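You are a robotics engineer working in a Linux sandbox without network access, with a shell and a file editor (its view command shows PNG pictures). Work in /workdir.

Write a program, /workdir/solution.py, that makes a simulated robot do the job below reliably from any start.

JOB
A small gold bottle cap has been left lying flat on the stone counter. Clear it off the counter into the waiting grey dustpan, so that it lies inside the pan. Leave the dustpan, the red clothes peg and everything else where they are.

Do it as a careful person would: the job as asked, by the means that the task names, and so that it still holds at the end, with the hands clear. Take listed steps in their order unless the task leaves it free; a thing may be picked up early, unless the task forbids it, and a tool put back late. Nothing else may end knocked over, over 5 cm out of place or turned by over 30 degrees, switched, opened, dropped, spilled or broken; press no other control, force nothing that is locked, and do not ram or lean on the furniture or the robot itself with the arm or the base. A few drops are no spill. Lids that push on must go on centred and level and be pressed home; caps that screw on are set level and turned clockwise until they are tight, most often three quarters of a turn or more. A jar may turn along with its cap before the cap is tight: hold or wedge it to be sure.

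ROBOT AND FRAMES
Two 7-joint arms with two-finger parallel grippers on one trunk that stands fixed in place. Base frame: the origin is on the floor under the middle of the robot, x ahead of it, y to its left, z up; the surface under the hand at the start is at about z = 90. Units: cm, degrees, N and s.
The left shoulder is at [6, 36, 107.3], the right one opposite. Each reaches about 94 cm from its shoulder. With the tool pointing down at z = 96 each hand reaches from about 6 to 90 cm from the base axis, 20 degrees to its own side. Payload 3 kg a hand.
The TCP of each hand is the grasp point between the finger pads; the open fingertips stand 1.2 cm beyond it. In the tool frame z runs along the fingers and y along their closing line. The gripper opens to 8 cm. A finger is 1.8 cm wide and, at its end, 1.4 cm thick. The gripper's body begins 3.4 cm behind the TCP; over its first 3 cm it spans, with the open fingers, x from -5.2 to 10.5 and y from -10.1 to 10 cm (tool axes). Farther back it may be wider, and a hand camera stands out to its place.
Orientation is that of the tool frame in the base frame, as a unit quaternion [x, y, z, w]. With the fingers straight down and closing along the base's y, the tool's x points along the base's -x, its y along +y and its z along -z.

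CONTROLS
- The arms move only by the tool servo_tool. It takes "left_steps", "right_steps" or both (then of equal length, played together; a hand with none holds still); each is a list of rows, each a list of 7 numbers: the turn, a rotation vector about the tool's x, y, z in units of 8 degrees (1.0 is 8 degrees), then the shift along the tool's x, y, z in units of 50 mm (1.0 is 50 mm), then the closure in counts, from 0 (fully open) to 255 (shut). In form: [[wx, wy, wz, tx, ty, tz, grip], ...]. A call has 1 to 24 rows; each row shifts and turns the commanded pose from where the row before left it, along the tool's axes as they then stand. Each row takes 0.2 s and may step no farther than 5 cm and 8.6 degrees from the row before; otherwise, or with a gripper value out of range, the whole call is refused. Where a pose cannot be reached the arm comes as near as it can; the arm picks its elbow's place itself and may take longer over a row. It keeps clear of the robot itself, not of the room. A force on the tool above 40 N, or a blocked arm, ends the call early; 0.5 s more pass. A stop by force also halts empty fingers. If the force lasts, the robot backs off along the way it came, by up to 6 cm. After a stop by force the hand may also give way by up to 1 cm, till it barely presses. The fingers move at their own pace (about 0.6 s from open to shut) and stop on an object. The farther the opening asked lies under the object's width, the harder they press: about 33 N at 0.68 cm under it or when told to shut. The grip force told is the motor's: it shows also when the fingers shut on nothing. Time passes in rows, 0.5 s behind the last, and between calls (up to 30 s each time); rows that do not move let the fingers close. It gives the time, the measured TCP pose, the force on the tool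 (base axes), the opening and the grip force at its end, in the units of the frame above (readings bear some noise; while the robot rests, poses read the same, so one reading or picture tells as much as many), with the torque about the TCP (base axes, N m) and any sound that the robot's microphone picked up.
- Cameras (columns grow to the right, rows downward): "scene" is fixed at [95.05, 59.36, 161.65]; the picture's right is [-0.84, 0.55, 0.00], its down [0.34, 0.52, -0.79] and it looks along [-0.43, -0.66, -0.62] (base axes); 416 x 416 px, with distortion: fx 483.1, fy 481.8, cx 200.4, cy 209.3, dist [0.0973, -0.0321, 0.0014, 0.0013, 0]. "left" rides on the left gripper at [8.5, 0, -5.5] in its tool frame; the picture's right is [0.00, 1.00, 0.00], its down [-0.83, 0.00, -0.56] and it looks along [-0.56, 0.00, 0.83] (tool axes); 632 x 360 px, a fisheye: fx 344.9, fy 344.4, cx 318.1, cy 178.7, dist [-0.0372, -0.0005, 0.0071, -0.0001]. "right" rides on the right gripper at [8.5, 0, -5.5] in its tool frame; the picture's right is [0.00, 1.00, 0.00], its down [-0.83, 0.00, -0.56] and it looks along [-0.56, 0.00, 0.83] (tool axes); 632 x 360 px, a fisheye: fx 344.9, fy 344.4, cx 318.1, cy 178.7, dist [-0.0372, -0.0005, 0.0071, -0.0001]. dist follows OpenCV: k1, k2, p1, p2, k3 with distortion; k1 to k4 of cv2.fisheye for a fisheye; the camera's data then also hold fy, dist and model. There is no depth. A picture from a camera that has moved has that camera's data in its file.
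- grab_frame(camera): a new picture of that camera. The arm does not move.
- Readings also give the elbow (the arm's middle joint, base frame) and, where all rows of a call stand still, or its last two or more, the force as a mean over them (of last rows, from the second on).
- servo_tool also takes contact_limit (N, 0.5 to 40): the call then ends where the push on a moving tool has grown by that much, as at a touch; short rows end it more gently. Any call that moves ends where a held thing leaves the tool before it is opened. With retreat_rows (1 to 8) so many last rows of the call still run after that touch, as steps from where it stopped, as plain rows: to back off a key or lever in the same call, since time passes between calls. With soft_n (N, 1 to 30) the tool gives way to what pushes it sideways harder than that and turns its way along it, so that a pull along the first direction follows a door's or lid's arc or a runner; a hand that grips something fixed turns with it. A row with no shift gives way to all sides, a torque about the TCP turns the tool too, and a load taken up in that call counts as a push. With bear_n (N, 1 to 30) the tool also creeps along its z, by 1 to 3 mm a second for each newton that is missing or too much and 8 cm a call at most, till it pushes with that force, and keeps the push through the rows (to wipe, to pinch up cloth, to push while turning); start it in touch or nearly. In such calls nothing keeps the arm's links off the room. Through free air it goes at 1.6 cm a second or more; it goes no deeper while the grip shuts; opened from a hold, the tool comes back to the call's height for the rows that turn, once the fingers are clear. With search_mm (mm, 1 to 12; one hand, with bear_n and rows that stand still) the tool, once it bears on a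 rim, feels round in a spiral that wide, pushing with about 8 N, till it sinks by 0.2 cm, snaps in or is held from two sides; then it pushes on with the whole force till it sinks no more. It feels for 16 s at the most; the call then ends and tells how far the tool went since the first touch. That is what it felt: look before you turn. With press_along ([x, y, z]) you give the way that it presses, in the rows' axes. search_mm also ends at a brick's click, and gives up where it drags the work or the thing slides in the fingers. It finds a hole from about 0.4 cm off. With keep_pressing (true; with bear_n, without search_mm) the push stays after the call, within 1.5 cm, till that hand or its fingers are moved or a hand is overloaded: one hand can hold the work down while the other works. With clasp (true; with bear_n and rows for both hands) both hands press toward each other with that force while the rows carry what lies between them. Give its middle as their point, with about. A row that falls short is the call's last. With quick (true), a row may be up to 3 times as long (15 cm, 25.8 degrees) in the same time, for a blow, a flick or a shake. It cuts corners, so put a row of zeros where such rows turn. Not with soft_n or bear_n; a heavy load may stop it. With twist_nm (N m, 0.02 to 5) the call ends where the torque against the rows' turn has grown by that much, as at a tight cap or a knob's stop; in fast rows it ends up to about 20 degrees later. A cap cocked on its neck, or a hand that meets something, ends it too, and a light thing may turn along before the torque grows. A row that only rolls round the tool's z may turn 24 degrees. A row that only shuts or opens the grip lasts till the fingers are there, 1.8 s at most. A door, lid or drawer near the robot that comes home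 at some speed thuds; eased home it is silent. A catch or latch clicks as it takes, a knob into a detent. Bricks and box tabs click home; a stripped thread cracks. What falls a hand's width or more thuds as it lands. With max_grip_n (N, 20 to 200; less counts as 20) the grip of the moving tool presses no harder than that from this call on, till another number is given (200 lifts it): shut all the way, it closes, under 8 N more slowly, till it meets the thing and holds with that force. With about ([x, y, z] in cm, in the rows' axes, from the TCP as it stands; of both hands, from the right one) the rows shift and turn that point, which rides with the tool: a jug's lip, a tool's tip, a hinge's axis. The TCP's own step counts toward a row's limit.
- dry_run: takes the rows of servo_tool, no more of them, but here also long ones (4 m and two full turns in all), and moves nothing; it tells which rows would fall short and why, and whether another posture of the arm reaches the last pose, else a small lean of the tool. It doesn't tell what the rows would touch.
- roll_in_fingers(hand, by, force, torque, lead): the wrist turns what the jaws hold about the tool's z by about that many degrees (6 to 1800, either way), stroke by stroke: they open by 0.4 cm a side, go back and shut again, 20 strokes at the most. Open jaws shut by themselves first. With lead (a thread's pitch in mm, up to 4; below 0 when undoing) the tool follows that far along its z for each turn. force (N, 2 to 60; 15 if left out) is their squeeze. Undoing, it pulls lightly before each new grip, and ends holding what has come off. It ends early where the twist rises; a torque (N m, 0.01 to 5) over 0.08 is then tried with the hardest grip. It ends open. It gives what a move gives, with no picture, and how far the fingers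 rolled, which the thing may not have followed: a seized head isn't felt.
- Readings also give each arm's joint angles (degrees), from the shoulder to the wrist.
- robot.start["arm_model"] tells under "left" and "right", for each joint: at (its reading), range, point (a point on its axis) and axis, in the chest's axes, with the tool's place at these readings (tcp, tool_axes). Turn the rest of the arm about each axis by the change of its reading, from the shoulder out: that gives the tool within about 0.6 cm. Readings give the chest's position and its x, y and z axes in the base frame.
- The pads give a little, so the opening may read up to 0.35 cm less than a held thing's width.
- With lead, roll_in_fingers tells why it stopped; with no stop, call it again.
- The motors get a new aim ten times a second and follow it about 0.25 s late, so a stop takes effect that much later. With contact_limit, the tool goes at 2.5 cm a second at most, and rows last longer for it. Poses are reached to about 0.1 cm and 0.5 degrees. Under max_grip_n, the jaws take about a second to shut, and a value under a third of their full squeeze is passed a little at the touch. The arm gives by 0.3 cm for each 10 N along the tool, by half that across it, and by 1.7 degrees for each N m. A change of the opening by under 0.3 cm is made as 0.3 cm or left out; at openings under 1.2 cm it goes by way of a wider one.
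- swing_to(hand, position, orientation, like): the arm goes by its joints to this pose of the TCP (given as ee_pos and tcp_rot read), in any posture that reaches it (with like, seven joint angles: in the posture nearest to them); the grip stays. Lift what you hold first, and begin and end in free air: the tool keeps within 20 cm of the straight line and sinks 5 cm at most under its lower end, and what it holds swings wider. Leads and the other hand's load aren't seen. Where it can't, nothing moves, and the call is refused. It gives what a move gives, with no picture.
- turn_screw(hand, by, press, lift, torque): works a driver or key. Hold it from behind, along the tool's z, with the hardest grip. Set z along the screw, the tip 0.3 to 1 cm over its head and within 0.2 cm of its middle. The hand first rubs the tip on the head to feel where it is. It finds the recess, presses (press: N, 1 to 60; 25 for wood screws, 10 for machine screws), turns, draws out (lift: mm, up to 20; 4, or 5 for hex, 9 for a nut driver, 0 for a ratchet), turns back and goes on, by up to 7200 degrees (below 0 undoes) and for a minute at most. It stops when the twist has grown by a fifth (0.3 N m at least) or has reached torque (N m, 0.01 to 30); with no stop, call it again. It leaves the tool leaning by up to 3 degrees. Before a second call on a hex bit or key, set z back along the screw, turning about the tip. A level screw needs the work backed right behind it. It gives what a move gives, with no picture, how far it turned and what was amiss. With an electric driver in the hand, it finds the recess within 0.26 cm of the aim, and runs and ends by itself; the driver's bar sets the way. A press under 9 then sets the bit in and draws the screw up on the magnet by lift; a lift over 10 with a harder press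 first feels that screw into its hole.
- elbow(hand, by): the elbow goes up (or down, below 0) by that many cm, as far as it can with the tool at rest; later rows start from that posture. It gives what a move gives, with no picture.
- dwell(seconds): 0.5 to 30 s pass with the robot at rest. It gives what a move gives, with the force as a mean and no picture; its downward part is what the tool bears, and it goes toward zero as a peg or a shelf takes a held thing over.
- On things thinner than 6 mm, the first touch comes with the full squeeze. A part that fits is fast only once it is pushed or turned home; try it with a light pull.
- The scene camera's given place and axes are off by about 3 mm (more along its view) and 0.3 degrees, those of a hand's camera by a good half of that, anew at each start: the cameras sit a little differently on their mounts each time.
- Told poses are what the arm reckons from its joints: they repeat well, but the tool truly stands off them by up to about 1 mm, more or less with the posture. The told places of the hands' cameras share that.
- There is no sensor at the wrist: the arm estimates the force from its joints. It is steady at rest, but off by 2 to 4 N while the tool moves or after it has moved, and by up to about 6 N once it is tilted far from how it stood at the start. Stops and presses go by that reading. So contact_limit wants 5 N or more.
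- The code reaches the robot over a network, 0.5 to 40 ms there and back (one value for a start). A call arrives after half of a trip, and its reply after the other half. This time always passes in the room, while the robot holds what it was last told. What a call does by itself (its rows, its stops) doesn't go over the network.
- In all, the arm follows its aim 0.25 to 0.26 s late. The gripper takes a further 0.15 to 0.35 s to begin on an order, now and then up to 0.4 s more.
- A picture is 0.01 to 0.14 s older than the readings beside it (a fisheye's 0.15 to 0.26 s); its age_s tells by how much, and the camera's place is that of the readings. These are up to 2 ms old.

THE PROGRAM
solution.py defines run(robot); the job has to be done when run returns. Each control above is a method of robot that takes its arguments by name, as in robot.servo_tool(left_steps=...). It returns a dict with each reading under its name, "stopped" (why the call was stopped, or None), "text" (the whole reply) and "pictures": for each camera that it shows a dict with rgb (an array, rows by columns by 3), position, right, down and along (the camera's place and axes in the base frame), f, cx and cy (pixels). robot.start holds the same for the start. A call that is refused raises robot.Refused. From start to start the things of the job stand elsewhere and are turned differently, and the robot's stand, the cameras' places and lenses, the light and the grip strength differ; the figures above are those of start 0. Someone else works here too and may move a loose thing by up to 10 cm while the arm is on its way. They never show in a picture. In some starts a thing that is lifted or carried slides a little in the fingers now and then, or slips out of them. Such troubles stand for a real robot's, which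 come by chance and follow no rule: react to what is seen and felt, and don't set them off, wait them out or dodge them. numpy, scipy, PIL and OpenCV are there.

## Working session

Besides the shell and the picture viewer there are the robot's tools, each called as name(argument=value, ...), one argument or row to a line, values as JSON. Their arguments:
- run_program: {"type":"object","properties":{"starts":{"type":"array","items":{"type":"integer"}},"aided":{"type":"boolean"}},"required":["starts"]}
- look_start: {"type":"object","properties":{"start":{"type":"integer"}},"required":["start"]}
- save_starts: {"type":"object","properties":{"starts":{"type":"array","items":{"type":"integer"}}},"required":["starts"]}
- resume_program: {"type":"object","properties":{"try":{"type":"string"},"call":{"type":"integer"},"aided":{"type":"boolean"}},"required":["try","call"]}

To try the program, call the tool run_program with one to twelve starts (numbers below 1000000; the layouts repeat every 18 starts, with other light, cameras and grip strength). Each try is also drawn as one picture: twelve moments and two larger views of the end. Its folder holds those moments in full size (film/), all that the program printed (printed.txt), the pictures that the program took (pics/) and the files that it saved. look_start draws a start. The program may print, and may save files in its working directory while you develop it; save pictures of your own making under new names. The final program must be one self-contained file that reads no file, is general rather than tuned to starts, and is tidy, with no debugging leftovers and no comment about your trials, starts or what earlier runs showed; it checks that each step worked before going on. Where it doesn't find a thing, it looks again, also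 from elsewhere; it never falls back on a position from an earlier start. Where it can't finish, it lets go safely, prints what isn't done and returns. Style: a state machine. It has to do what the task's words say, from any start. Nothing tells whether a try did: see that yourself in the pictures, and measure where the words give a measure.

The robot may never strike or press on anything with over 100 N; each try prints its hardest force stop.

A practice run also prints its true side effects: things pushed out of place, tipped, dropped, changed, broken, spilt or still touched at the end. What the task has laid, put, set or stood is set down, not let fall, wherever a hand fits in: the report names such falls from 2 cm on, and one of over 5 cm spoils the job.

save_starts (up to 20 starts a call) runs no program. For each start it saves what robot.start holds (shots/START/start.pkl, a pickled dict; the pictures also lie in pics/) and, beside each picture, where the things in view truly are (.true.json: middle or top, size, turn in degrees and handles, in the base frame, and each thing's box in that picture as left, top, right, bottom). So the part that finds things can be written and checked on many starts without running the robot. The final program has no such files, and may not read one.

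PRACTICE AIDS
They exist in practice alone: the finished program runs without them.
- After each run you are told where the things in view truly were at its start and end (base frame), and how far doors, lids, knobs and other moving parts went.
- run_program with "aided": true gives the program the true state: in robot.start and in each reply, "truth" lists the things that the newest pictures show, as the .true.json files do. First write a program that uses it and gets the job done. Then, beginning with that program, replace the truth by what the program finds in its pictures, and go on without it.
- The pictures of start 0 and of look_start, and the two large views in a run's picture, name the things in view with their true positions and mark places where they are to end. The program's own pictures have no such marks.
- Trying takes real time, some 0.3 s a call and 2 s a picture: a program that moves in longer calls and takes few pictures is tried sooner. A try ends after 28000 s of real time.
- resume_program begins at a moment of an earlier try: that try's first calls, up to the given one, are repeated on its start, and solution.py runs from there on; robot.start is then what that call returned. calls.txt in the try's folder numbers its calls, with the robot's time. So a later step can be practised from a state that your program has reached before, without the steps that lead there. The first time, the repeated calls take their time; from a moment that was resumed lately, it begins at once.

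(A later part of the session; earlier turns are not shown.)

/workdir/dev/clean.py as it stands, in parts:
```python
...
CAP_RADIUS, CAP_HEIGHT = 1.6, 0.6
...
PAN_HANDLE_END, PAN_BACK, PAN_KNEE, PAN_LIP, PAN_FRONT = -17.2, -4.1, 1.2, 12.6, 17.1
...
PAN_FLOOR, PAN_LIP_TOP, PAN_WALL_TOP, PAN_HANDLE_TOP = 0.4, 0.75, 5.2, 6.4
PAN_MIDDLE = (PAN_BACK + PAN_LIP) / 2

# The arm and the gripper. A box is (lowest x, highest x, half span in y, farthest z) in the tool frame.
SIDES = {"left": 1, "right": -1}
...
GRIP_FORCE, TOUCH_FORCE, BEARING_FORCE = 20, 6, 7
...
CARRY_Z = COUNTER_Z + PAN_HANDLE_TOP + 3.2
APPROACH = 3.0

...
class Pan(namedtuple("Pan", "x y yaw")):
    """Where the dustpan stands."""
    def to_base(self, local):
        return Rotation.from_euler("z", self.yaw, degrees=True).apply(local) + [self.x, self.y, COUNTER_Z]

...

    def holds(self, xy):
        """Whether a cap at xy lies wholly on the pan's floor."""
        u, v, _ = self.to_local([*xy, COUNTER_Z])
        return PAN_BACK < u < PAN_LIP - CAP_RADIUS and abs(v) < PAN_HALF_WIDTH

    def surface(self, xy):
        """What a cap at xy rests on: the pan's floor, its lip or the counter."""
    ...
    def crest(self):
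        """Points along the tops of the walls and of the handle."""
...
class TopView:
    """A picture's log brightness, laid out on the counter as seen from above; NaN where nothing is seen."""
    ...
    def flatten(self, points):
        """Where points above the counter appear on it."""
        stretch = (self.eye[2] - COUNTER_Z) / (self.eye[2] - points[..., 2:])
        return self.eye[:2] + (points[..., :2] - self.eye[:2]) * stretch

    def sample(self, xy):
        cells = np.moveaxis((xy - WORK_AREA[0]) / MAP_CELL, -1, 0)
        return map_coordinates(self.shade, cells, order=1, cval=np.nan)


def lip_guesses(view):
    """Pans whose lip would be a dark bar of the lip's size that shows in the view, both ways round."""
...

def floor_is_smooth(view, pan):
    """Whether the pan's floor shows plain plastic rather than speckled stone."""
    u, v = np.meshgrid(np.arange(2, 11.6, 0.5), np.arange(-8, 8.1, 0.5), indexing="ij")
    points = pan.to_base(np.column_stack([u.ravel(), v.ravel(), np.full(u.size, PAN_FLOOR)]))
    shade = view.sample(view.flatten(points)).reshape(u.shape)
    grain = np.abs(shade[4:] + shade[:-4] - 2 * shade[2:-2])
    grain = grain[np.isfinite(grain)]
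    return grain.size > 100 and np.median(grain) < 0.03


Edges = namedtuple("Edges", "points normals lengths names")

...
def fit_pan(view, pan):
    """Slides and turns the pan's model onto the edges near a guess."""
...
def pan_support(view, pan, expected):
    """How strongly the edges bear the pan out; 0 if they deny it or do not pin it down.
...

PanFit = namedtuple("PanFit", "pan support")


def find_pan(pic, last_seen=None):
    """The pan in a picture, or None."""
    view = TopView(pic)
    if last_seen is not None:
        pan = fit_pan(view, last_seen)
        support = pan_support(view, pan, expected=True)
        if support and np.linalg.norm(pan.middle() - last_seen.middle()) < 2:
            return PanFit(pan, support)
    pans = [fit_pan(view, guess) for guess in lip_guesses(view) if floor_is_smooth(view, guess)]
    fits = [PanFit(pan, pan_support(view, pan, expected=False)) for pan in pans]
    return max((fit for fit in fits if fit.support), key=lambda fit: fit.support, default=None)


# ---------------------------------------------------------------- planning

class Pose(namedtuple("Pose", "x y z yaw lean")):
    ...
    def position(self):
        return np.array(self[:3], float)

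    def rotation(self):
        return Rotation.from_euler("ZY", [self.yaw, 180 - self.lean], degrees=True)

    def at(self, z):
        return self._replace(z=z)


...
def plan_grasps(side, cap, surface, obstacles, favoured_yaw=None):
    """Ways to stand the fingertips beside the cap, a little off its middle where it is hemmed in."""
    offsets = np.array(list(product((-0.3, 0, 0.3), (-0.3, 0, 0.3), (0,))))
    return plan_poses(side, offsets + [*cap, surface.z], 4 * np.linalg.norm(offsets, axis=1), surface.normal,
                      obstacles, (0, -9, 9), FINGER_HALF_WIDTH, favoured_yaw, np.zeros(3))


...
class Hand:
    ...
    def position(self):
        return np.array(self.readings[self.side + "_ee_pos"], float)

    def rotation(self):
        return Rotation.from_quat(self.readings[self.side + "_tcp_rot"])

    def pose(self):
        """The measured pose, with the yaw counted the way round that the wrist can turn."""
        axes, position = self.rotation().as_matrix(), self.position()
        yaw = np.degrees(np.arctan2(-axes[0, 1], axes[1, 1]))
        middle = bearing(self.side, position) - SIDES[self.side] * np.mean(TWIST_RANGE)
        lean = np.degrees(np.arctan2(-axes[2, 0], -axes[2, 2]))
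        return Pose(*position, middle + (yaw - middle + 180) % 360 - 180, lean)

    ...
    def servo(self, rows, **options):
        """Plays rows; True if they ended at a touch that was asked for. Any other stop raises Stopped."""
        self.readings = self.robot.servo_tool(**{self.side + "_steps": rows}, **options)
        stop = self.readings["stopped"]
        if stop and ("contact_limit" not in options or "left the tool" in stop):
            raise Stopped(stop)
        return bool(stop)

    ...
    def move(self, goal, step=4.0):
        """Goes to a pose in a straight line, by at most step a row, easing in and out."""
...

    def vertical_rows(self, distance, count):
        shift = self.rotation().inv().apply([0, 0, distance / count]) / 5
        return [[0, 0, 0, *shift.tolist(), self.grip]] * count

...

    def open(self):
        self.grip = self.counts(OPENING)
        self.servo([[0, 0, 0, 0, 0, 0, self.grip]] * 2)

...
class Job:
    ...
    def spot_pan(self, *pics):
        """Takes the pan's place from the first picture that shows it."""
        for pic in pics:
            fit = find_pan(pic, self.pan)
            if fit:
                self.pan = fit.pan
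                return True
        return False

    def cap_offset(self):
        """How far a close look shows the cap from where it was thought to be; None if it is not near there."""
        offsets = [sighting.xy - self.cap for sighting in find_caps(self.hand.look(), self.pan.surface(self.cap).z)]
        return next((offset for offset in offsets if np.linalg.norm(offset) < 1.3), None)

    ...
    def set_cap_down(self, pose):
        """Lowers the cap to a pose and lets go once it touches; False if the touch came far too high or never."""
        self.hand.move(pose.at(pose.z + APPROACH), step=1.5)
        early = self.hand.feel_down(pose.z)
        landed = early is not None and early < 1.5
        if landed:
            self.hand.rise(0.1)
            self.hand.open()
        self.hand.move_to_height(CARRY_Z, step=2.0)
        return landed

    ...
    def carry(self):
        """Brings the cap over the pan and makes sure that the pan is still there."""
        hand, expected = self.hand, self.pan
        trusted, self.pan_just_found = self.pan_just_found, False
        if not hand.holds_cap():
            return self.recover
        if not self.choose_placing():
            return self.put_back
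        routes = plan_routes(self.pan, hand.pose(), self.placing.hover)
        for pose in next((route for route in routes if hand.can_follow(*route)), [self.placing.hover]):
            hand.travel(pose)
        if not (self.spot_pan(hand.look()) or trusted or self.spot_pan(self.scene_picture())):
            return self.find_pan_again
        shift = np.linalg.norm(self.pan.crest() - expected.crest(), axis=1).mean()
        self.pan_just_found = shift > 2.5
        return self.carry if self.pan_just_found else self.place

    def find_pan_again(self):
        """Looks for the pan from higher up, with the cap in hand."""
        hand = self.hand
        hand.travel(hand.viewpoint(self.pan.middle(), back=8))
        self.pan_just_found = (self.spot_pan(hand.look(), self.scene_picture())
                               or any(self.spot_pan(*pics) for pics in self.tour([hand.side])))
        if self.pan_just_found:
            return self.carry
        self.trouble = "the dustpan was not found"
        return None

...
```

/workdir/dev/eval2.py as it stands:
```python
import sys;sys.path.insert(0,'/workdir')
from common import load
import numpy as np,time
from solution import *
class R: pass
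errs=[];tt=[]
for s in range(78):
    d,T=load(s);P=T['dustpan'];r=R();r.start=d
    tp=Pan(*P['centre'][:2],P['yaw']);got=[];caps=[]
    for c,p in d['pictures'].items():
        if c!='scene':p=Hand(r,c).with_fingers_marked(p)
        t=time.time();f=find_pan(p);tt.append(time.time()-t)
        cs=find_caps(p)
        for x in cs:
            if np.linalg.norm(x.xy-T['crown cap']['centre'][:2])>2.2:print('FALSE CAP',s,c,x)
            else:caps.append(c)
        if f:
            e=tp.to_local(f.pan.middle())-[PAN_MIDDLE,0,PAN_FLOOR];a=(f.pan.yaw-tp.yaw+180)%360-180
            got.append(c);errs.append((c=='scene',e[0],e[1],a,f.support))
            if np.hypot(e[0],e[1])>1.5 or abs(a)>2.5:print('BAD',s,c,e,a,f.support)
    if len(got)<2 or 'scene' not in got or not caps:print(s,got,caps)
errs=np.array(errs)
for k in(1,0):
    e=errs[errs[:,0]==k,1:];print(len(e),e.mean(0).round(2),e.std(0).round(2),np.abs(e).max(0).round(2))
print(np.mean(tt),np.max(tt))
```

```bash
cd /workdir && python3 - <<'EOF'
s=open('dev/clean.py').read()
a=s.index("def floor_is_smooth"); b=s.index('Edges = namedtuple')
s=s[:a]+'''def pan_shade(view, pan, inner, outer):
    """The brightness on a grid across the pan, from u = inner to u = outer."""
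    u, v = np.meshgrid(np.arange(inner, outer, 0.5), np.arange(-8.5, 8.6, 0.5), indexing="ij")
    points = pan.to_base(np.column_stack([u.ravel(), v.ravel(), np.full(u.size, PAN_FLOOR)]))
    return view.sample(view.flatten(points)).reshape(u.shape)


def floor_is_smooth(view, pan):
    """Whether the pan's floor shows plain plastic rather than speckled stone."""
    shade = pan_shade(view, pan, PAN_KNEE + 0.8, PAN_LIP - 1)
    grain = np.abs(shade[4:] + shade[:-4] - 2 * shade[2:-2])
    grain = grain[np.isfinite(grain)]
    return grain.size > 100 and np.median(grain) < 0.03


def lip_is_even(view, pan):
    """Whether the lip shows as one even strip rather than as several thin dark things."""
    shade = pan_shade(view, pan, PAN_LIP + 1.2, PAN_FRONT - 1)
    shade = shade[np.isfinite(shade)]
    return shade.size == 0 or np.ptp(np.percentile(shade, [25, 75])) < 0.32


'''+s[b:]
s=s.replace('''    pans = [fit_pan(view, guess) for guess in lip_guesses(view) if floor_is_smooth(view, guess)]
    fits = [PanFit(pan, pan_support(view, pan, expected=False)) for pan in pans]
''','''    pans = [fit_pan(view, guess) for guess in lip_guesses(view) if floor_is_smooth(view, guess)]
    fits = [PanFit(pan, pan_support(view, pan, expected=False)) for pan in pans if lip_is_even(view, pan)]
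''')
open('dev/clean.py','w').write(s)
EOF
cp dev/clean.py solution.py; python3 dev/eval2.py; cat dev/clean.py dev/trace.txt > solution.py
cat > dev/sum.py <<'EOF'
import sys,glob,re
for d in sorted(glob.glob(f'/workdir/runs/{sys.argv[1]}_*'),key=lambda d:int(d.split('start')[1])):
    t=open(d+'/printed.txt').read()
    st=re.findall(r'\] (\w+) -> ',t)
    print(d.split('/')[-1],' '.join(st),'| cut:',len(re.findall('cut short',t)),'| HARD' if 'HARD' in t else '',t.strip().split('\n')[-1][:60])
EOF
```

```text
BAD 25 scene [1.23356020e+00 1.23571454e+00 5.66213743e-15] -0.17500000000001137 52.82712217380006
28 ['right', 'left'] ['scene', 'left']
37 ['scene'] ['scene']
BAD 56 right [-5.71148766e-01  7.45375601e-01  5.60662627e-15] -3.1750000000000114 27.146264818179027
BAD 74 right [-3.96070313e-01  9.86785412e-01  5.60662627e-15] -2.6750000000000114 37.091148681442505
BAD 75 left [-3.45851151e-01  7.13637892e-01  5.77315973e-15] -2.8249999999999886 39.718379326740006
77 [ 1.000e-02  6.000e-02 -1.600e-01  5.492e+01] [0.49 0.46 0.59 5.08] [ 1.26  1.35  1.4  66.13]
137 [ 1.000e-02  8.000e-02 -2.200e-01  5.217e+01] [0.35 0.43 0.9  7.86] [ 1.15  1.26  3.18 71.56]
0.45247068771949184 1.2514891624450684
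```

run_program(
  starts=[0,1,2,3,6,7,8,9,10],
)

```text
start 0: the program ran to its end; ended at 45 s after 30 calls; force stops 1, the hardest at 40 N; side effects: none; picture: runs/014_start0/film.png
truly, at the start (base frame, cm): crown cap middle [39.0, -11.7, 90.3], turned 90.0 degrees; dustpan middle [70.5, 13.8, 93.2], turned 7.0 degrees; peg jaw middle [39.5, 17.2, 90.5], turned to -0.0 degrees (shut 0.0, open 18.0); clothes peg middle [40.6, 17.0, 90.5], turned -90.0 degrees
truly, at the end (base frame, cm): crown cap middle [74.4, 14.5, 90.7], turned 90.0 degrees; dustpan middle [70.5, 13.8, 93.2], turned 7.0 degrees; milk jug middle [65.7, 39.0, 96.0], turned 0.0 degrees; wiping cloth middle [56.4, 40.0, 90.1], its own corners [[51.6, 50.1, 90.1], [51.4, 30.2, 90.1], [51.9, 30.0, 90.3], [51.7, 49.9, 90.4]], 53% lying open; clothes peg middle [40.6, 17.0, 90.5], turned -90.0 degrees; peg jaw middle [39.5, 17.2, 90.5], turned to -0.0 degrees (shut 0.0, open 18.0); blender dial middle [82.6, 53.0, 93.9], turned to 0.0 degrees (shut 0.0, open 120.0); strawberry middle [65.7, 56.0, 92.0], turned -90.0 degrees; fruit dish middle [64.0, 56.0, 92.1], turned -90.0 degrees
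truly, parts that move: peg jaw turns from 0 (shut) to 18 (open) degrees: -0 at the start, -0 to -0 on the way, -0 at the end; blender dial turns from 0 (shut) to 120 (open) degrees: 0 at the start, 0 to 0 on the way, 0 at the end
[4.1] begin -> choose_hand r at=[ 54.  -17.7 113.    0.    0.1] o=7.99 cap=[ 38.68 -11.62] uv=[-34.09 -22.6 ] pan=[70.34 14.27  5.72]
[2.4] choose_hand -> aim l at=[ 31.4  11.8 113.   -0.   -0.1] o=7.99 cap=[ 38.68 -11.62] uv=[-34.09 -22.6 ] pan=[70.34 14.27  5.72]
[10.0] aim -> grasp l at=[ 38.7 -11.7 104.  -55.4  -0.1] o=7.99 cap=[ 39.02 -11.97] uv=[-33.78 -23.01] pan=[70.34 14.28  5.7 ]
    offset [0.02 0.4 ]
    touch early 0.03
    offset [-0.17 -0.12]
    pinch True 0.0 3.13 18.8
[24.3] grasp -> carry l at=[  39.   -11.7   99.3 -174.8    0.1] o=3.13 cap=[ 39.03 -11.57] uv=[-33.72 -22.61] pan=[70.34 14.28  5.7 ]
[29.9] carry -> place l at=[  77.5   15.    99.7 -175.    -0.4] o=3.13 cap=[ 39.03 -11.57] uv=[-33.75 -22.22] pan=[70.26 14.07  6.02]
    HARD: stopped in row 19 (left hand): the force on the tool passed its limit at 40 N (the readings are from after the stop); the commanded pose is now the measured one [74.43 14.46 91.64]
    touch early 0.04
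[40.1] place -> check l at=[  74.4   14.5   99.5 -174.8    0.1] o=4.83 cap=[ 39.03 -11.57] uv=[-33.75 -22.22] pan=[70.26 14.07  6.02]
[45.2] check -> None l at=[ 66.8  16.9 113.  -17.2   0.3] o=4.83 cap=[74.77 14.02] uv=[4.25 0.02] pan=[70.55 13.51  6.62]
Done: the cap lies in the dustpan.

start 1: the program ran to its end; ended at 41 s after 28 calls; force stops 0; side effects: none; picture: runs/014_start1/film.png
truly, at the start (base frame, cm): crown cap middle [35.7, -15.5, 90.3], turned -134.0 degrees; dustpan middle [60.6, -3.0, 93.2], turned 126.0 degrees; milk jug middle [60.7, 39.0, 96.0], turned 0.0 degrees; clothes peg middle [35.6, 16.0, 90.5], turned -90.0 degrees; wiping cloth middle [51.4, 40.0, 90.1], its own corners [[46.6, 50.1, 90.1], [46.4, 30.3, 90.1], [46.9, 30.0, 90.3], [46.7, 49.9, 90.4]], 53% lying open; peg jaw middle [34.5, 16.2, 90.5], turned to -0.0 degrees (shut 0.0, open 18.0)
truly, at the end (base frame, cm): crown cap middle [57.7, 0.1, 90.7], turned -134.0 degrees; dustpan middle [60.6, -3.0, 93.2], turned 126.0 degrees; wiping cloth middle [51.4, 40.0, 90.1], its own corners [[46.6, 50.1, 90.1], [46.4, 30.3, 90.1], [46.9, 30.0, 90.3], [46.7, 49.9, 90.4]], 53% lying open; clothes peg middle [35.6, 16.0, 90.5], turned -90.0 degrees; peg jaw middle [34.5, 16.2, 90.5], turned to -0.0 degrees (shut 0.0, open 18.0); strawberry middle [57.5, 56.4, 91.7], turned -91.0 degrees; milk jug middle [60.7, 39.0, 96.0], turned 0.0 degrees; fruit dish middle [59.0, 56.0, 92.1], turned -90.0 degrees; strawberry middle [60.7, 56.0, 92.0], turned -90.0 degrees; pestle middle [57.0, 73.0, 97.0], turned -90.0 degrees
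truly, parts that move: peg jaw turns from 0 (shut) to 18 (open) degrees: -0 at the start, -0 to -0 on the way, -0 at the end; blender dial turns from 0 (shut) to 120 (open) degrees: 0 at the start, 0 to 0 on the way, 0 at the end
[3.6] begin -> choose_hand r at=[ 41.8 -31.9 113.    0.1   0. ] o=7.99 cap=[ 35.64 -15.47] uv=[ 4.43 27.49] pan=[ 60.52  -2.98 125.83]
[3.6] choose_hand -> aim r at=[ 41.8 -31.9 113.    0.1   0. ] o=7.99 cap=[ 35.64 -15.47] uv=[ 4.43 27.49] pan=[ 60.52  -2.98 125.83]
[9.8] aim -> grasp r at=[ 35.6 -15.5 104.   34.6  -0.1] o=7.99 cap=[ 35.81 -15.59] uv=[ 4.68 25.61] pan=[ 59.28  -4.32 126.  ]
    offset [-0.31  0.15]
    touch early 0.06
    offset [ 0.01 -0.01]
    pinch True -0.02 3.14 19.0
[23.7] grasp -> carry r at=[ 35.5 -15.5  99.3 -56.1   0.2] o=3.14 cap=[ 35.5  -15.44] uv=[ 4.99 25.78] pan=[ 59.28  -4.32 126.  ]
[27.0] carry -> place r at=[ 55.1   1.4  99.6 -53.3   0.2] o=3.14 cap=[ 35.5  -15.44] uv=[ 3.7  27.12] pan=[ 60.05  -3.35 124.  ]
    touch early 0.01
[37.8] place -> check r at=[ 57.7   0.2  99.6 -55.5  -0.1] o=4.83 cap=[ 35.5  -15.44] uv=[ 3.7  27.12] pan=[ 60.05  -3.35 124.  ]
[41.4] check -> None r at=[ 51.1  -4.5 113.   35.2   0.4] o=4.83 cap=[58.07  0.09] uv=[4.26 0.22] pan=[ 60.69  -3.27 125.1 ]
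Done: the cap lies in the dustpan.

start 2: the program ran to its end; ended at 46 s after 30 calls; force stops 0; side effects: none; picture: runs/014_start2/film.png
truly, at the start (base frame, cm): crown cap middle [48.7, 11.2, 90.3], turned -172.0 degrees; dustpan middle [83.0, -7.8, 93.2], turned 94.0 degrees; clothes peg middle [45.9, 23.0, 90.5], turned -90.0 degrees; peg jaw middle [44.8, 23.2, 90.5], turned to -0.0 degrees (shut 0.0, open 18.0); wiping cloth middle [66.4, 50.0, 90.1], its own corners [[61.6, 60.1, 90.1], [61.4, 40.2, 90.1], [61.9, 40.0, 90.3], [61.7, 59.9, 90.4]], 53% lying open; milk jug middle [75.7, 49.0, 96.0], turned 0.0 degrees
truly, at the end (base frame, cm): crown cap middle [76.4, 1.3, 90.7], turned -142.0 degrees; dustpan middle [82.8, -7.4, 93.2], turned 93.0 degrees; clothes peg middle [45.9, 23.0, 90.5], turned -90.0 degrees; peg jaw middle [44.8, 23.2, 90.5], turned to -0.0 degrees (shut 0.0, open 18.0)
truly, parts that move: peg jaw turns from 0 (shut) to 18 (open) degrees: -0 at the start, -0 to -0 on the way, -0 at the end
[4.0] begin -> choose_hand r at=[ 50.4 -13.  113.   -0.1  -0.1] o=8.0 cap=[48.48 10.73] uv=[21.27 33.15] pan=[83.03 -8.18 94.  ]
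[2.0] choose_hand -> aim l at=[ 49.4  30.7 113.    0.2  -0.1] o=8.0 cap=[48.48 10.73] uv=[21.27 33.15] pan=[83.03 -8.18 94.  ]
[9.8] aim -> grasp l at=[ 48.5  10.7 104.  -30.7  -0.1] o=8.0 cap=[48.6  11.07] uv=[21.5  32.97] pan=[82.92 -8.18 93.83]
    offset [0.1  0.34]
    touch early 0.02
    offset [ 0.06 -0.02]
    pinch True -0.01 3.14 19.2
[27.3] grasp -> carry l at=[  48.7   11.4   99.2 -200.     0.1] o=3.14 cap=[48.7  11.42] uv=[21.84 32.84] pan=[82.92 -8.18 93.83]
[30.4] carry -> place l at=[  76.1    3.6   99.7 -170.2   -0.4] o=3.14 cap=[48.7  11.42] uv=[22.01 32.81] pan=[83.35 -7.56 95.15]
    touch early 0.04
[41.1] place -> check l at=[  76.5    1.1   99.5 -169.8   -0.1] o=4.84 cap=[48.7  11.42] uv=[22.01 32.81] pan=[83.35 -7.56 95.15]
[46.2] check -> None l at=[ 70.2   3.1 113.2 -27.2  -0.2] o=4.84 cap=[76.64  1.02] uv=[8.91 5.5 ] pan=[82.49 -7.67 92.25]
Done: the cap lies in the dustpan.

start 3: the program ran to its end; ended at 62 s after 45 calls; force stops 0; side effects: none; picture: runs/014_start3/film.png
truly, at the start (base frame, cm): crown cap middle [38.7, -5.2, 90.3], turned 167.0 degrees; dustpan middle [68.6, 7.8, 93.2], turned 11.0 degrees; peg jaw middle [34.5, 12.0, 90.5], turned to -0.0 degrees (shut 0.0, open 18.0); clothes peg middle [35.6, 11.8, 90.5], turned -90.0 degrees
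truly, at the end (base frame, cm): crown cap middle [72.6, 8.3, 90.7], turned 148.0 degrees; dustpan middle [68.6, 7.8, 93.2], turned 11.0 degrees; clothes peg middle [35.6, 11.8, 90.5], turned -90.0 degrees; peg jaw middle [34.5, 12.0, 90.5], turned to -0.0 degrees (shut 0.0, open 18.0); milk jug middle [60.7, 49.0, 96.0], turned 0.0 degrees; spatula middle [101.9, 7.8, 91.8], turned -14.0 degrees; cutlery tub middle [99.8, -11.0, 99.8], turned -94.0 degrees
truly, parts that move: peg jaw turns from 0 (shut) to 18 (open) degrees: -0 at the start, -0 to -0 on the way, -0 at the end
[4.4] begin -> choose_hand r at=[ 51.6 -17.4 113.   -0.1   0. ] o=7.99 cap=[39.56 -4.79] uv=[-31.39  -7.94] pan=[69.09  8.48 10.  ]
[2.9] choose_hand -> aim l at=[ 29.9  15.3 113.   -0.    0.1] o=7.99 cap=[39.56 -4.79] uv=[-31.39  -7.94] pan=[69.09  8.48 10.  ]
[10.1] aim -> grasp l at=[ 39.6  -4.8 103.9 -50.6  -0.1] o=7.99 cap=[38.84 -5.36] uv=[-32.19  -8.37] pan=[69.09  8.48 10.  ]
    offset None
[16.5] grasp -> aim l at=[  38.9   -5.4   94.2 -170.4    0.2] o=4.79 cap=[38.84 -5.36] uv=[-32.19  -8.37] pan=[69.09  8.48 10.  ]
[22.1] aim -> search l at=[ 38.9  -5.4 103.9 -51.6  -0.3] o=4.79 cap=[38.84 -5.36] uv=[-32.19  -8.37] pan=[69.09  8.48 10.  ]
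[23.9] search -> choose_hand l at=[ 38.8  -5.4 113.  -51.7  -0.2] o=4.79 cap=[35.46 -0.27] uv=[-33.93  -2.92] pan=[68.47  8.12  9.35]
[23.9] choose_hand -> aim l at=[ 38.8  -5.4 113.  -51.7  -0.2] o=4.79 cap=[35.46 -0.27] uv=[-33.93  -2.92] pan=[68.47  8.12  9.35]
[26.3] aim -> grasp l at=[ 35.5  -0.2 103.9 -51.2   0.1] o=4.79 cap=[34.65 -0.74] uv=[-35.49  -3.  ] pan=[69.06  8.45 10.12]
    offset [-0.07 -0.04]
    touch early 0.08
    offset [ 0.   -0.01]
    pinch True -0.01 3.13 20.1
[40.1] grasp -> carry l at=[  34.6   -0.7   99.4 -140.8    0.3] o=3.13 cap=[34.59 -0.78] uv=[-35.56  -3.03] pan=[69.06  8.45 10.12]
[46.1] carry -> place l at=[  76.2    9.7   99.6 -170.4    0.1] o=3.13 cap=[34.59 -0.78] uv=[-34.71  -0.97] pan=[68.34  7.36 11.95]
    touch early 0.09
[56.8] place -> check l at=[  72.5    8.3   99.6 -168.7    0.1] o=4.82 cap=[34.59 -0.78] uv=[-34.71  -0.97] pan=[68.34  7.36 11.95]
[61.7] check -> None l at=[ 65.   11.4 113.  -23.    0.5] o=4.82 cap=[72.86  8.16] uv=[ 4.28 -0.13] pan=[68.63  7.47 11.1 ]
Done: the cap lies in the dustpan.

start 6: the program ran to its end; ended at 40 s after 28 calls; force stops 0; side effects: none; picture: runs/014_start6/film.png
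truly, at the start (base frame, cm): crown cap middle [43.6, -13.0, 90.3], turned -160.0 degrees; dustpan middle [69.1, -10.5, 93.2], turned 138.0 degrees; peg jaw middle [39.5, -4.1, 90.5], turned to -0.0 degrees (shut 0.0, open 18.0); clothes peg middle [40.6, -4.3, 90.5], turned -90.0 degrees
truly, at the end (base frame, cm): crown cap middle [65.9, -8.2, 90.7], turned 179.0 degrees; dustpan middle [69.1, -10.5, 93.2], turned 138.0 degrees; clothes peg middle [40.6, -4.3, 90.5], turned -90.0 degrees; peg jaw middle [39.5, -4.1, 90.5], turned to -0.0 degrees (shut 0.0, open 18.0); wiping cloth middle [56.4, 35.0, 90.1], its own corners [[51.6, 45.1, 90.1], [51.4, 25.3, 90.1], [51.9, 25.0, 90.3], [51.7, 44.9, 90.4]], 53% lying open; strawberry middle [62.5, 51.4, 91.7], turned -91.0 degrees; fruit dish middle [64.0, 51.0, 92.1], turned -90.0 degrees; strawberry middle [65.7, 51.0, 92.0], turned -90.0 degrees; milk jug middle [65.7, 34.0, 96.0], turned 0.0 degrees; pestle middle [62.0, 68.0, 97.0], turned -90.0 degrees
truly, parts that move: peg jaw turns from 0 (shut) to 18 (open) degrees: -0 at the start, -0 to -0 on the way, -0 at the end
[4.2] begin -> choose_hand r at=[ 53.4 -33.8 113.    0.   -0.1] o=7.99 cap=[ 43.24 -12.98] uv=[17.35 19.09] pan=[ 68.91 -10.4  138.  ]
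[4.2] choose_hand -> aim r at=[ 53.4 -33.8 113.    0.   -0.1] o=7.99 cap=[ 43.24 -12.98] uv=[17.35 19.09] pan=[ 68.91 -10.4  138.  ]
[10.7] aim -> grasp r at=[ 43.3 -13.  104.   31.8   0.2] o=7.99 cap=[ 43.45 -13.18] uv=[17.06 18.75] pan=[ 68.68 -10.83 137.65]
    offset [-0.09  0.27]
    touch early -0.03
    offset [-0.1   0.04]
    pinch True -0.01 3.13 17.2
[23.2] grasp -> carry r at=[ 43.3 -12.9  99.3 -23.4   0. ] o=3.13 cap=[ 43.36 -12.92] uv=[17.31 18.61] pan=[ 68.68 -10.83 137.65]
[26.2] carry -> place r at=[ 63.3  -6.   99.7 -41.5   0.2] o=3.13 cap=[ 43.36 -12.92] uv=[16.93 19.04] pan=[ 68.76 -10.93 136.12]
    touch early -0.11
[37.0] place -> check r at=[ 65.6  -8.   99.6 -44.3  -0.3] o=4.83 cap=[ 43.36 -12.92] uv=[16.93 19.04] pan=[ 68.76 -10.93 136.12]
[39.9] check -> None r at=[ 58.4 -11.4 113.   25.    0.4] o=4.83 cap=[65.99 -8.34] uv=[3.94 0.38] pan=[ 69.17 -10.7  137.95]
Done: the cap lies in the dustpan.

start 7: the program ran to its end; ended at 53 s after 42 calls; force stops 0; side effects: none; picture: runs/014_start7/film.png
truly, at the start (base frame, cm): crown cap middle [40.6, 2.0, 90.3], turned -82.0 degrees; dustpan middle [77.6, -4.0, 93.2], turned 138.0 degrees; peg jaw middle [47.8, 13.2, 90.5], turned to -0.0 degrees (shut 0.0, open 18.0); clothes peg middle [48.9, 13.0, 90.5], turned -90.0 degrees
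truly, at the end (base frame, cm): crown cap middle [74.5, -0.9, 90.7], turned -84.0 degrees; dustpan middle [77.6, -4.0, 93.2], turned 138.0 degrees; clothes peg middle [48.9, 13.0, 90.5], turned -90.0 degrees; peg jaw middle [47.8, 13.2, 90.5], turned to -0.0 degrees (shut 0.0, open 18.0); wiping cloth middle [61.4, 40.0, 90.1], its own corners [[56.6, 50.1, 90.1], [56.4, 30.2, 90.1], [56.9, 30.0, 90.3], [56.7, 49.9, 90.4]], 53% lying open; strawberry middle [67.5, 56.3, 91.7], turned -91.0 degrees
truly, parts that move: peg jaw turns from 0 (shut) to 18 (open) degrees: -0 at the start, -0 to -0 on the way, -0 at the end
[4.4] begin -> choose_hand r at=[ 50.4 -24.  113.    0.   -0. ] o=8.0 cap=[40.17  2.32] uv=[31.54 20.28] pan=[ 77.2   -3.6  138.18]
[4.4] choose_hand -> aim r at=[ 50.4 -24.  113.    0.   -0. ] o=8.0 cap=[40.17  2.32] uv=[31.54 20.28] pan=[ 77.2   -3.6  138.18]
[10.2] aim -> grasp r at=[ 40.2   2.4 104.   48.3  -0. ] o=8.0 cap=[40.41  2.04] uv=[31.16 20.33] pan=[ 77.17  -3.7  138.  ]
    offset None
[15.1] grasp -> aim r at=[ 40.4   2.   94.2 -19.    0. ] o=4.81 cap=[40.41  2.04] uv=[31.16 20.33] pan=[ 77.17  -3.7  138.  ]
[19.2] aim -> choose_hand r at=[ 40.4   2.1 104.   48.    0. ] o=4.81 cap=[40.9  -3.15] uv=[27.33 23.86] pan=[ 77.17  -3.7  138.  ]
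[19.2] choose_hand -> aim r at=[ 40.4   2.1 104.   48.    0. ] o=4.81 cap=[40.9  -3.15] uv=[27.33 23.86] pan=[ 77.17  -3.7  138.  ]
[21.8] aim -> grasp r at=[ 40.9  -3.1 103.9  43.3   0.2] o=4.81 cap=[40.9  -3.15] uv=[27.27 23.91] pan=[ 77.17  -3.63 138.  ]
    offset [0.22 0.17]
    touch early 0.06
    offset [ 0.11 -0.13]
    pinch True 0.04 3.13 16.1
[35.8] grasp -> carry r at=[ 41.1  -3.   99.4 -41.8  -0. ] o=3.13 cap=[41.12 -2.98] uv=[27.22 23.64] pan=[ 77.17  -3.63 138.  ]
[39.2] carry -> place r at=[ 71.8   1.2  99.6 -42.3  -0.1] o=3.13 cap=[41.12 -2.98] uv=[27.46 24.06] pan=[ 77.63  -3.77 137.53]
    touch early 0.07
[49.6] place -> check r at=[ 74.4  -0.9  99.6 -42.3  -0. ] o=4.83 cap=[41.12 -2.98] uv=[27.46 24.06] pan=[ 77.63  -3.77 137.53]
[52.5] check -> None r at=[ 67.4  -4.5 113.   27.1   0.1] o=4.83 cap=[74.41 -0.57] uv=[ 4.22 -0.51] pan=[ 77.17  -3.8  137.38]
Done: the cap lies in the dustpan.

start 8: the program ran to its end; ended at 81 s after 67 calls; force stops 0; side effects: none; picture: runs/014_start8/film.png
truly, at the start (base frame, cm): crown cap middle [36.3, -12.7, 90.3], turned 42.0 degrees; dustpan middle [64.2, -27.1, 93.2], turned 167.0 degrees; clothes peg middle [40.6, 3.9, 90.5], turned -90.0 degrees; peg jaw middle [39.5, 4.1, 90.5], turned to -0.0 degrees (shut 0.0, open 18.0)
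truly, at the end (base frame, cm): crown cap middle [60.0, -26.6, 90.7], turned 42.0 degrees; dustpan middle [64.2, -27.1, 93.2], turned 167.0 degrees; wiping cloth middle [56.4, 40.0, 90.1], its own corners [[51.6, 50.1, 90.1], [51.4, 30.2, 90.1], [51.9, 30.0, 90.3], [51.7, 49.9, 90.4]], 53% lying open; strawberry middle [62.5, 56.3, 91.7], turned -91.0 degrees; clothes peg middle [40.6, 3.9, 90.5], turned -90.0 degrees; peg jaw middle [39.5, 4.1, 90.5], turned to -0.0 degrees (shut 0.0, open 18.0); milk jug middle [65.7, 39.0, 96.0], turned 0.0 degrees; fruit dish middle [64.0, 56.0, 92.1], turned -90.0 degrees; strawberry middle [65.7, 56.0, 92.0], turned -90.0 degrees
truly, parts that move: peg jaw turns from 0 (shut) to 18 (open) degrees: -0 at the start, -0 to -0 on the way, -0 at the end
06] uv=[30.25 -7.57] pan=[  64.01  -27.36 -193.25]
    offset [-0.28  0.23]
    touch early 0.02
    offset [0.04 0.01]
    pinch True -0.01 3.14 18.7
    stop at 22.9 [ 36.01 -12.81  96.35] 1.79
grasp was cut short: stopped in row 5 (right hand): the held thing left the tool; the commanded pose is now the measured one
[25.7] recover -> search r at=[ 36.  -12.8  96.4 -14.9   0.2] o=4.82 cap=[ 36.02 -12.83] uv=[30.58 -7.73] pan=[  64.01  -27.36 -193.25]
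[27.8] search -> choose_hand r at=[ 36.  -12.9 113.  -14.9   0.3] o=4.82 cap=[ 35.94 -12.98] uv=[30.35 -7.4 ] pan=[  63.7   -27.3  -193.57]
[27.8] choose_hand -> aim r at=[ 36.  -12.9 113.  -14.9   0.3] o=4.82 cap=[ 35.94 -12.98] uv=[30.35 -7.4 ] pan=[  63.7   -27.3  -193.57]
[31.1] aim -> grasp r at=[ 36.  -12.9 103.9  37.7  -0.1] o=4.82 cap=[ 36.17 -13.15] uv=[30.23 -7.19] pan=[  63.99  -26.99 -193.07]
    offset [-0.26  0.22]
    touch early 0.03
    offset [ 0.09 -0.  ]
    pinch True -0.01 3.14 18.1
[43.4] grasp -> carry r at=[ 35.9 -12.9  99.3 -14.8  -0. ] o=3.14 cap=[ 35.91 -12.94] uv=[30.53 -7.34] pan=[  63.99  -26.99 -193.07]
    stop at 45.5 [ 43.13 -17.13  99.45] 0.45
carry was cut short: stopped in row 5 (right hand): the held thing left the tool; the commanded pose is now the measured one
[48.5] recover -> search r at=[ 43.1 -17.1  99.4 -14.8  -0.1] o=4.83 cap=[ 35.91 -12.94] uv=[30.53 -7.34] pan=[  63.99  -26.99 -193.07]
[50.4] search -> choose_hand r at=[ 43.1 -17.2 113.  -14.8   0. ] o=4.83 cap=[ 39.24 -14.9 ] uv=[26.62 -6.4 ] pan=[  63.68  -27.23 -193.25]
[50.4] choose_hand -> aim r at=[ 43.1 -17.2 113.  -14.8   0. ] o=4.83 cap=[ 39.24 -14.9 ] uv=[26.62 -6.4 ] pan=[  63.68  -27.23 -193.25]
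[53.6] aim -> grasp r at=[ 39.2 -14.8 104.   32.4   0.1] o=4.83 cap=[ 39.52 -15.03] uv=[26.61 -6.38] pan=[  63.99  -27.26 -193.07]
    offset [-0.16  0.16]
    touch early 0.03
    offset [-0.01 -0.02]
    pinch True -0.01 3.14 16.7
[65.8] grasp -> carry r at=[ 39.4 -14.9  99.3 -14.    0.2] o=3.14 cap=[ 39.36 -14.87] uv=[26.8 -6.5] pan=[  63.99  -27.26 -193.07]
[68.6] carry -> place r at=[ 57.  -25.6  99.6 -14.3   0. ] o=3.14 cap=[ 39.36 -14.87] uv=[27.04 -6.18] pan=[  63.97  -27.65 -194.57]
    touch early -0.02
[79.3] place -> check r at=[ 59.9 -26.5  99.6 -14.8  -0.1] o=4.83 cap=[ 39.36 -14.87] uv=[27.04 -6.18] pan=[  63.97  -27.65 -194.57]
[81.0] check -> None r at=[ 51.9 -28.  113.    9.6   0.2] o=4.83 cap=[ 60.02 -26.87] uv=[3.96 0.36] pan=[  63.95  -27.45 -193.65]
Done: the cap lies in the dustpan.

start 9: the program ran to its end; ended at 49 s after 30 calls; force stops 0; side effects: none; picture: runs/014_start9/film.png
truly, at the start (base frame, cm): crown cap middle [38.4, -0.7, 90.3], turned -111.0 degrees; dustpan middle [54.0, -17.4, 93.2], turned 3.0 degrees; clothes peg middle [37.7, 23.0, 90.5], turned -90.0 degrees; peg jaw middle [36.6, 23.2, 90.5], turned to -0.0 degrees (shut 0.0, open 18.0)
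truly, at the end (base frame, cm): crown cap middle [58.1, -17.1, 90.7], turned -163.0 degrees; dustpan middle [54.0, -17.4, 93.2], turned 3.0 degrees; peg jaw middle [36.6, 23.2, 90.5], turned to -0.0 degrees (shut 0.0, open 18.0); clothes peg middle [37.7, 23.0, 90.5], turned -90.0 degrees; wiping cloth middle [56.4, 50.0, 90.1], its own corners [[51.6, 60.1, 90.1], [51.4, 40.2, 90.1], [51.9, 40.0, 90.3], [51.7, 59.9, 90.4]], 53% lying open; milk jug middle [65.7, 49.0, 96.0], turned 0.0 degrees; strawberry middle [62.5, 66.3, 91.7], turned -91.0 degrees
truly, parts that move: peg jaw turns from 0 (shut) to 18 (open) degrees: -0 at the start, -0 to -0 on the way, -0 at the end
[4.7] begin -> choose_hand r at=[ 44.6 -34.3 113.    0.    0.1] o=8.0 cap=[38.04 -0.39] uv=[-14.81  17.92] pan=[ 54.03 -17.26   3.9 ]
[4.7] choose_hand -> aim r at=[ 44.6 -34.3 113.    0.    0.1] o=8.0 cap=[38.04 -0.39] uv=[-14.81  17.92] pan=[ 54.03 -17.26   3.9 ]
[11.6] aim -> grasp r at=[ 38.   -0.5 104.1  48.    0.2] o=8.0 cap=[38.37 -0.7 ] uv=[-14.79  17.81] pan=[ 54.33 -17.46   3.9 ]
    offset [0.16 0.17]
    touch early 0.08
    offset [-0.1  -0.16]
    pinch True -0.01 3.13 19.6
[28.4] grasp -> carry r at=[ 38.5  -0.6  99.3 235.7  -0.3] o=3.13 cap=[38.52 -0.53] uv=[-14.62  17.97] pan=[ 54.33 -17.46   3.9 ]
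[33.0] carry -> place r at=[ 61.6 -17.   99.7 183.6   0. ] o=3.13 cap=[38.52 -0.53] uv=[-14.57  17.89] pan=[ 54.23 -17.43   3.75]
    touch early 0.08
[43.5] place -> check r at=[ 58.4 -17.1  99.7 183.7  -0.1] o=4.84 cap=[38.52 -0.53] uv=[-14.57  17.89] pan=[ 54.23 -17.43   3.75]
[48.9] check -> None r at=[ 51.  -19.8 113.   19.3  -0.1] o=4.84 cap=[ 58.28 -17.07] uv=[4.31 0.23] pan=[ 54.   -17.58   3.7 ]
Done: the cap lies in the dustpan.

start 10: the program ran to its end; ended at 51 s after 41 calls; force stops 0; side effects: none; picture: runs/014_start10/film.png
truly, at the start (base frame, cm): crown cap middle [44.3, -9.3, 90.3], turned -112.0 degrees; dustpan middle [80.3, 14.3, 93.2], turned -149.0 degrees; peg jaw middle [49.5, 10.8, 90.5], turned to -0.0 degrees (shut 0.0, open 18.0); clothes peg middle [50.6, 10.6, 90.5], turned -90.0 degrees; wiping cloth middle [66.4, 45.0, 90.1], its own corners [[61.6, 55.1, 90.1], [61.4, 35.2, 90.1], [61.9, 35.0, 90.3], [61.7, 54.9, 90.4]], 53% lying open; pen middle [64.8, 1.3, 158.5], turned -55.0 degrees; milk jug middle [75.7, 44.0, 96.0], turned 0.0 degrees; balm tin middle [58.5, 6.7, 158.9], turned -90.0 degrees
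truly, at the end (base frame, cm): crown cap middle [76.9, 12.0, 90.7], turned -114.0 degrees; dustpan middle [80.3, 14.3, 93.2], turned -149.0 degrees; clothes peg middle [50.6, 10.6, 90.5], turned -90.0 degrees; peg jaw middle [49.5, 10.8, 90.5], turned to -0.0 degrees (shut 0.0, open 18.0); milk jug middle [75.7, 44.0, 96.0], turned 0.0 degrees; wiping cloth middle [66.4, 45.0, 90.1], its own corners [[61.6, 55.1, 90.1], [61.4, 35.2, 90.1], [61.9, 35.0, 90.3], [61.7, 54.9, 90.4]], 53% lying open
truly, parts that move: peg jaw turns from 0 (shut) to 18 (open) degrees: -0 at the start, -0 to -0 on the way, -0 at the end
[3.7] begin -> choose_hand r at=[ 50.6 -15.6 113.    0.    0. ] o=8.0 cap=[44.15 -8.98] uv=[42.91  1.91] pan=[  80.11   14.51 -149.4 ]
[2.0] choose_hand -> aim l at=[ 48.6  27.9 113.    0.   -0.1] o=8.0 cap=[44.15 -8.98] uv=[42.91  1.91] pan=[  80.11   14.51 -149.4 ]
[9.9] aim -> grasp l at=[ 44.1  -9.  104.  -49.8   0.2] o=8.0 cap=[44.07 -9.1 ] uv=[43.04  2.07] pan=[  80.13   14.48 -149.58]
    offset None
[15.1] grasp -> aim l at=[44.1 -9.1 94.3 29.1  0. ] o=4.8 cap=[44.07 -9.1 ] uv=[43.04  2.07] pan=[  80.13   14.48 -149.58]
[19.6] aim -> choose_hand l at=[ 44.   -9.1 103.9 -50.1  -0.1] o=4.8 cap=[47.45 -1.77] uv=[36.41 -2.54] pan=[  80.13   14.48 -149.58]
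[19.6] choose_hand -> aim l at=[ 44.   -9.1 103.9 -50.1  -0.1] o=4.8 cap=[47.45 -1.77] uv=[36.41 -2.54] pan=[  80.13   14.48 -149.58]
[22.1] aim -> grasp l at=[ 47.4  -1.8 104.  -42.5  -0.2] o=4.8 cap=[47.52 -1.75] uv=[35.79 -2.86] pan=[  79.5    14.56 -148.4 ]
    offset [ 0.02 -0.21]
    touch early 0.02
    offset [-0.06 -0.06]
    pinch True 0.0 3.15 17.2
[35.4] grasp -> carry l at=[47.5 -1.9 99.4 30.6 -0.1] o=3.15 cap=[47.54 -1.97] uv=[35.88 -2.67] pan=[  79.5    14.56 -148.4 ]
[38.7] carry -> place l at=[73.4 10.8 99.7 32.8  0. ] o=3.15 cap=[47.54 -1.97] uv=[36.43 -2.75] pan=[  80.37   14.05 -149.68]
    touch early -0.0
[49.1] place -> check l at=[76.7 11.9 99.6 30.2 -0.1] o=4.84 cap=[47.54 -1.97] uv=[36.43 -2.75] pan=[  80.37   14.05 -149.68]
[51.4] check -> None l at=[ 69.2  14.6 113.  -19.    0.4] o=4.84 cap=[76.8  12.05] uv=[4.11 0.36] pan=[  80.13   14.49 -148.9 ]
Done: the cap lies in the dustpan.
```

```bash
cd /workdir && python3 - <<'EOF'
s=open('dev/clean.py').read()
def rep(a,b,n=1):
    global s
    assert s.count(a)==n,(a,s.count(a))
    s=s.replace(a,b)
a=s.index("    def vertical_rows("); b=s.index("    def open(self)")
s=s[:a]+'''    def vertical_rows(self, distance, step):
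        count = int(np.ceil(abs(distance) / step))
        shift = self.rotation().inv().apply([0, 0, distance / max(count, 1)]) / 5
        return [[0, 0, 0, *shift.tolist(), self.grip]] * count

    def rise(self, distance):
        self.servo(self.vertical_rows(distance, 0.5))

    def feel_down(self, expected_z):
        """Sinks gently until something is touched; gives how far above expected_z, or None without a touch.

        The force reading drifts in motion, so an early touch counts only when it is felt twice.
        """
        early = np.inf
        for attempt in range(4):
            if attempt:
                self.rise(0.4)
            free = max(self.position()[2] - expected_z - 0.4, 0)
            rows = self.vertical_rows(-free, max(0.2, free / 10.5)) + self.vertical_rows(-1.1, 0.09)
            if not self.servo(rows, contact_limit=TOUCH_FORCE):
                return None
            last, early = early, self.position()[2] - expected_z
            if early < 0.25 or abs(last - early) < 0.12:
                break
        return early

'''+s[b:]
rep("            self.hand.rise(0.1)\n","            self.hand.rise(0.2)\n")
rep('''        self.hand.move(pose.at(pose.z + APPROACH), step=1.5)''','''        self.hand.move(pose.at(pose.z + APPROACH), step=1.5)''')
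rep("APPROACH = 3.0","APPROACH = 2.6")
rep('''    def holds(self, xy):''','''    def distance(self, other):
        """How far the pan's parts lie, on average, from where they lie in another placement."""
        return np.linalg.norm(self.crest() - other.crest(), axis=1).mean()

    def holds(self, xy):''')
a=s.index('PanFit = namedtuple'); b=s.index("# ---------------------------------------------------------------- planning")
s=s[:a]+'''def find_pan(pic, last_seen=None):
    """The pan in a picture, or None."""
    view = TopView(pic)
    if last_seen is not None:
        pan = fit_pan(view, last_seen)
        if pan.distance(last_seen) < PAN_DOUBT and pan_support(view, pan, expected=True):
            return pan
    pans = [fit_pan(view, guess) for guess in lip_guesses(view) if floor_is_smooth(view, guess)]
    support = {pan: pan_support(view, pan, expected=False) for pan in pans if lip_is_even(view, pan)}
    return max(filter(support.get, support), key=support.get, default=None)


'''+s[b:]
rep("PAN_MIDDLE = (PAN_BACK + PAN_LIP) / 2\n","PAN_MIDDLE = (PAN_BACK + PAN_LIP) / 2\nPAN_DOUBT = 2.5  # two sightings of a pan that has not moved can differ by this much\n")
rep('''        """Takes the pan's place from the first picture that shows it."""
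        for pic in pics:
            fit = find_pan(pic, self.pan)
            if fit:
                self.pan = fit.pan
                return True
        return False
''','''        """Takes the pan's place from the first picture that shows it.

        The scene camera is the less exact, so it overrules an earlier sighting only if the pan has moved.
        """
        for pic in pics:
            pan = find_pan(pic, self.pan)
            if pan:
                if "hidden" in pic or self.pan is None or pan.distance(self.pan) > PAN_DOUBT:
                    self.pan = pan
                return True
        return False
''')
rep('''        shift = np.linalg.norm(self.pan.crest() - expected.crest(), axis=1).mean()
        self.pan_just_found = shift > 2.5
''','''        self.pan_just_found = self.pan.distance(expected) > PAN_DOUBT
''')
rep('''    offsets = np.array(list(product((-0.3, 0, 0.3), (-0.3, 0, 0.3), (0,))))
''','''    obstacles = np.array(obstacles)
    nearest = min(obstacles[:, :2] - cap, key=np.linalg.norm)
    # Nothing can stand inside the cap's rim, whatever the pictures make it seem.
    obstacles[:, :2] += nearest * max(CAP_RADIUS / np.linalg.norm(nearest) - 1, 0)
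    offsets = np.array(list(product((-0.3, 0, 0.3), (-0.3, 0, 0.3), (0,))))
''')
open('dev/clean.py','w').write(s)
EOF
sed -i 's/f\.pan\.middle()/f.middle()/; s/f\.pan\.yaw/f.yaw/; s/f\.support/0/g' dev/eval2.py
cp dev/clean.py solution.py
cat > dev/gmap.py <<'EOF'
import sys;sys.path.insert(0,'/workdir')
from solution import *
pan=Pan(60,5,10)
print('     '+''.join(f'{u:3d}' for u in range(-22,21,1)))
for v in list(range(17,-1,-1)):
    o=f'{v:3d}  '
    for u in range(-22,21,1):
        xy=pan.to_base([u,v,0])[:2]
        if pan.holds(xy) or (abs(v)<13.5 and -5.5<u<11): o+='  .';continue
        g=plan_grasps('left',xy,pan.surface(xy),pan.crest())
        o+=f'{g[0].cost:3.0f}' if g else '  X'
    print(o,flush=True)
EOF
python3 dev/gmap.py
```

```text
     -22-21-20-19-18-17-16-15-14-13-12-11-10 -9 -8 -7 -6 -5 -4 -3 -2 -1  0  1  2  3  4  5  6  7  8  9 10 11 12 13 14 15 16 17 18 19 20
 17    1  0  0  0  0  0  0  0  0  0  0  0  0  1  2  4  4  4  4  4  4  4  4  4  4  4  4  3  3  2  1  1  1  1  1  1  1  1  1  1  1  0  0
 16    0  0  0  0  0  0  0  0  0  0  0  0  1  2  4  4  4  4  4  4  4  4  4  4  4  4  4  4  4  4  4  3  3  2  1  1  1  1  1  1  1  0  0
 15    0  0  0  0  0  0  0  0  0  0  0  1  1  3  4  4  4  4  4  4  4  4  4  4  4  4  4  4  4  4  4  4  4  4  4  3  2  1  1  1  1  0  0
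 14    0  0  0  0  0  0  0  0  1  1  1  1  2  4  4  4  4  4  5  5  5  6  5  5  5  5  5  5  5  5  4  4  4  4  4  4  4  3  3  1  1  0  0
 13    0  0  0  0  0  0  0  1  1  2  1  2  3  4  4  4  4  .  .  .  .  .  .  .  .  .  .  .  .  .  .  .  .  6  6  5  5  4  4  3  1  0  0
 12    0  0  0  0  0  0  1  1  3  4  4  4  4  4  4  4  5  .  .  .  .  .  .  .  .  .  .  .  .  .  .  .  .  X  X  X  X  X  4  4  1  0  0
 11    0  0  0  0  0  1  1  3  4  4  4  4  6  6  8 10 13  .  .  .  .  .  .  .  .  .  .  .  .  .  .  .  . 14 16  8 16 15  6  4  2  0  0
 10    0  0  0  0  0  1  1  4  4  4  6  8  9 12 13 15 18  .  .  .  .  .  .  .  .  .  .  .  .  .  .  .  .  . 14  7 15 13  7  4  2  0  0
  9    0  0  0  1  1  1  1  4  6  8 10 14 15 17 18 20  X  .  .  .  .  .  .  .  .  .  .  .  .  .  .  .  . 10 12  4 13 11  6  4  2  0  0
  8    0  0  1  1  2  2  2  4  8 13 15 17 19 20 22  X  X  .  .  .  .  .  .  .  .  .  .  .  .  .  .  .  . 10 10  4  6  6  6  4  2  0  0
  7    1  1  3  4  4  5  5  5 11 15 18 20  X  X  X  X  X  .  .  .  .  .  .  .  .  .  .  .  .  .  .  .  . 10  8  4  3  3  3  3  2  0  0
  6    1  3  6  7  8  8  8  8 13 17 19  X  X  X  X  X  X  .  .  .  .  .  .  .  .  .  .  .  .  .  .  .  .  9  7  4  3  3  3  3  2  0  0
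  5    3  6  8 11 13 13 13 13 15 18  X  X  X  X  X  X  X  .  .  .  .  .  .  .  .  .  .  .  .  .  .  .  .  .  4  3  2  2  2  3  1  0  0
  4    5  8 12 14 15 15 15 15 17 20  X  X  X  X  X  X  X  .  .  .  .  .  .  .  .  .  .  .  .  .  .  .  .  4  2  2  1  1  1  3  1  0  1
  3    7 11 14 16 17 18 18 18 18 22  X  X  X  X  X  X  X  .  .  .  .  .  .  .  .  .  .  .  .  .  .  .  .  4  2  2  1  1  1  3  2  0  1
  2    8 13 15 17 18 18 18 18 19  X  X  X  X  X  X  X  X  .  .  .  .  .  .  .  .  .  .  .  .  .  .  .  .  .  2  2  1  1  1  4  2  1  1
  1    8 13 15 17 18  X  X  X  X  X  X  X  X  X  X  X  X  .  .  .  .  .  .  .  .  .  .  .  .  .  .  .  .  .  2  2  1  1  2  4  2  1  2
  0    8 13 15 17 20  X  X  X  X  X  X  X  X  X  X  X  X  .  .  .  .  .  .  .  .  .  .  .  .  .  .  .  .  2  1  2  1  1  4  4  2  1  4
```

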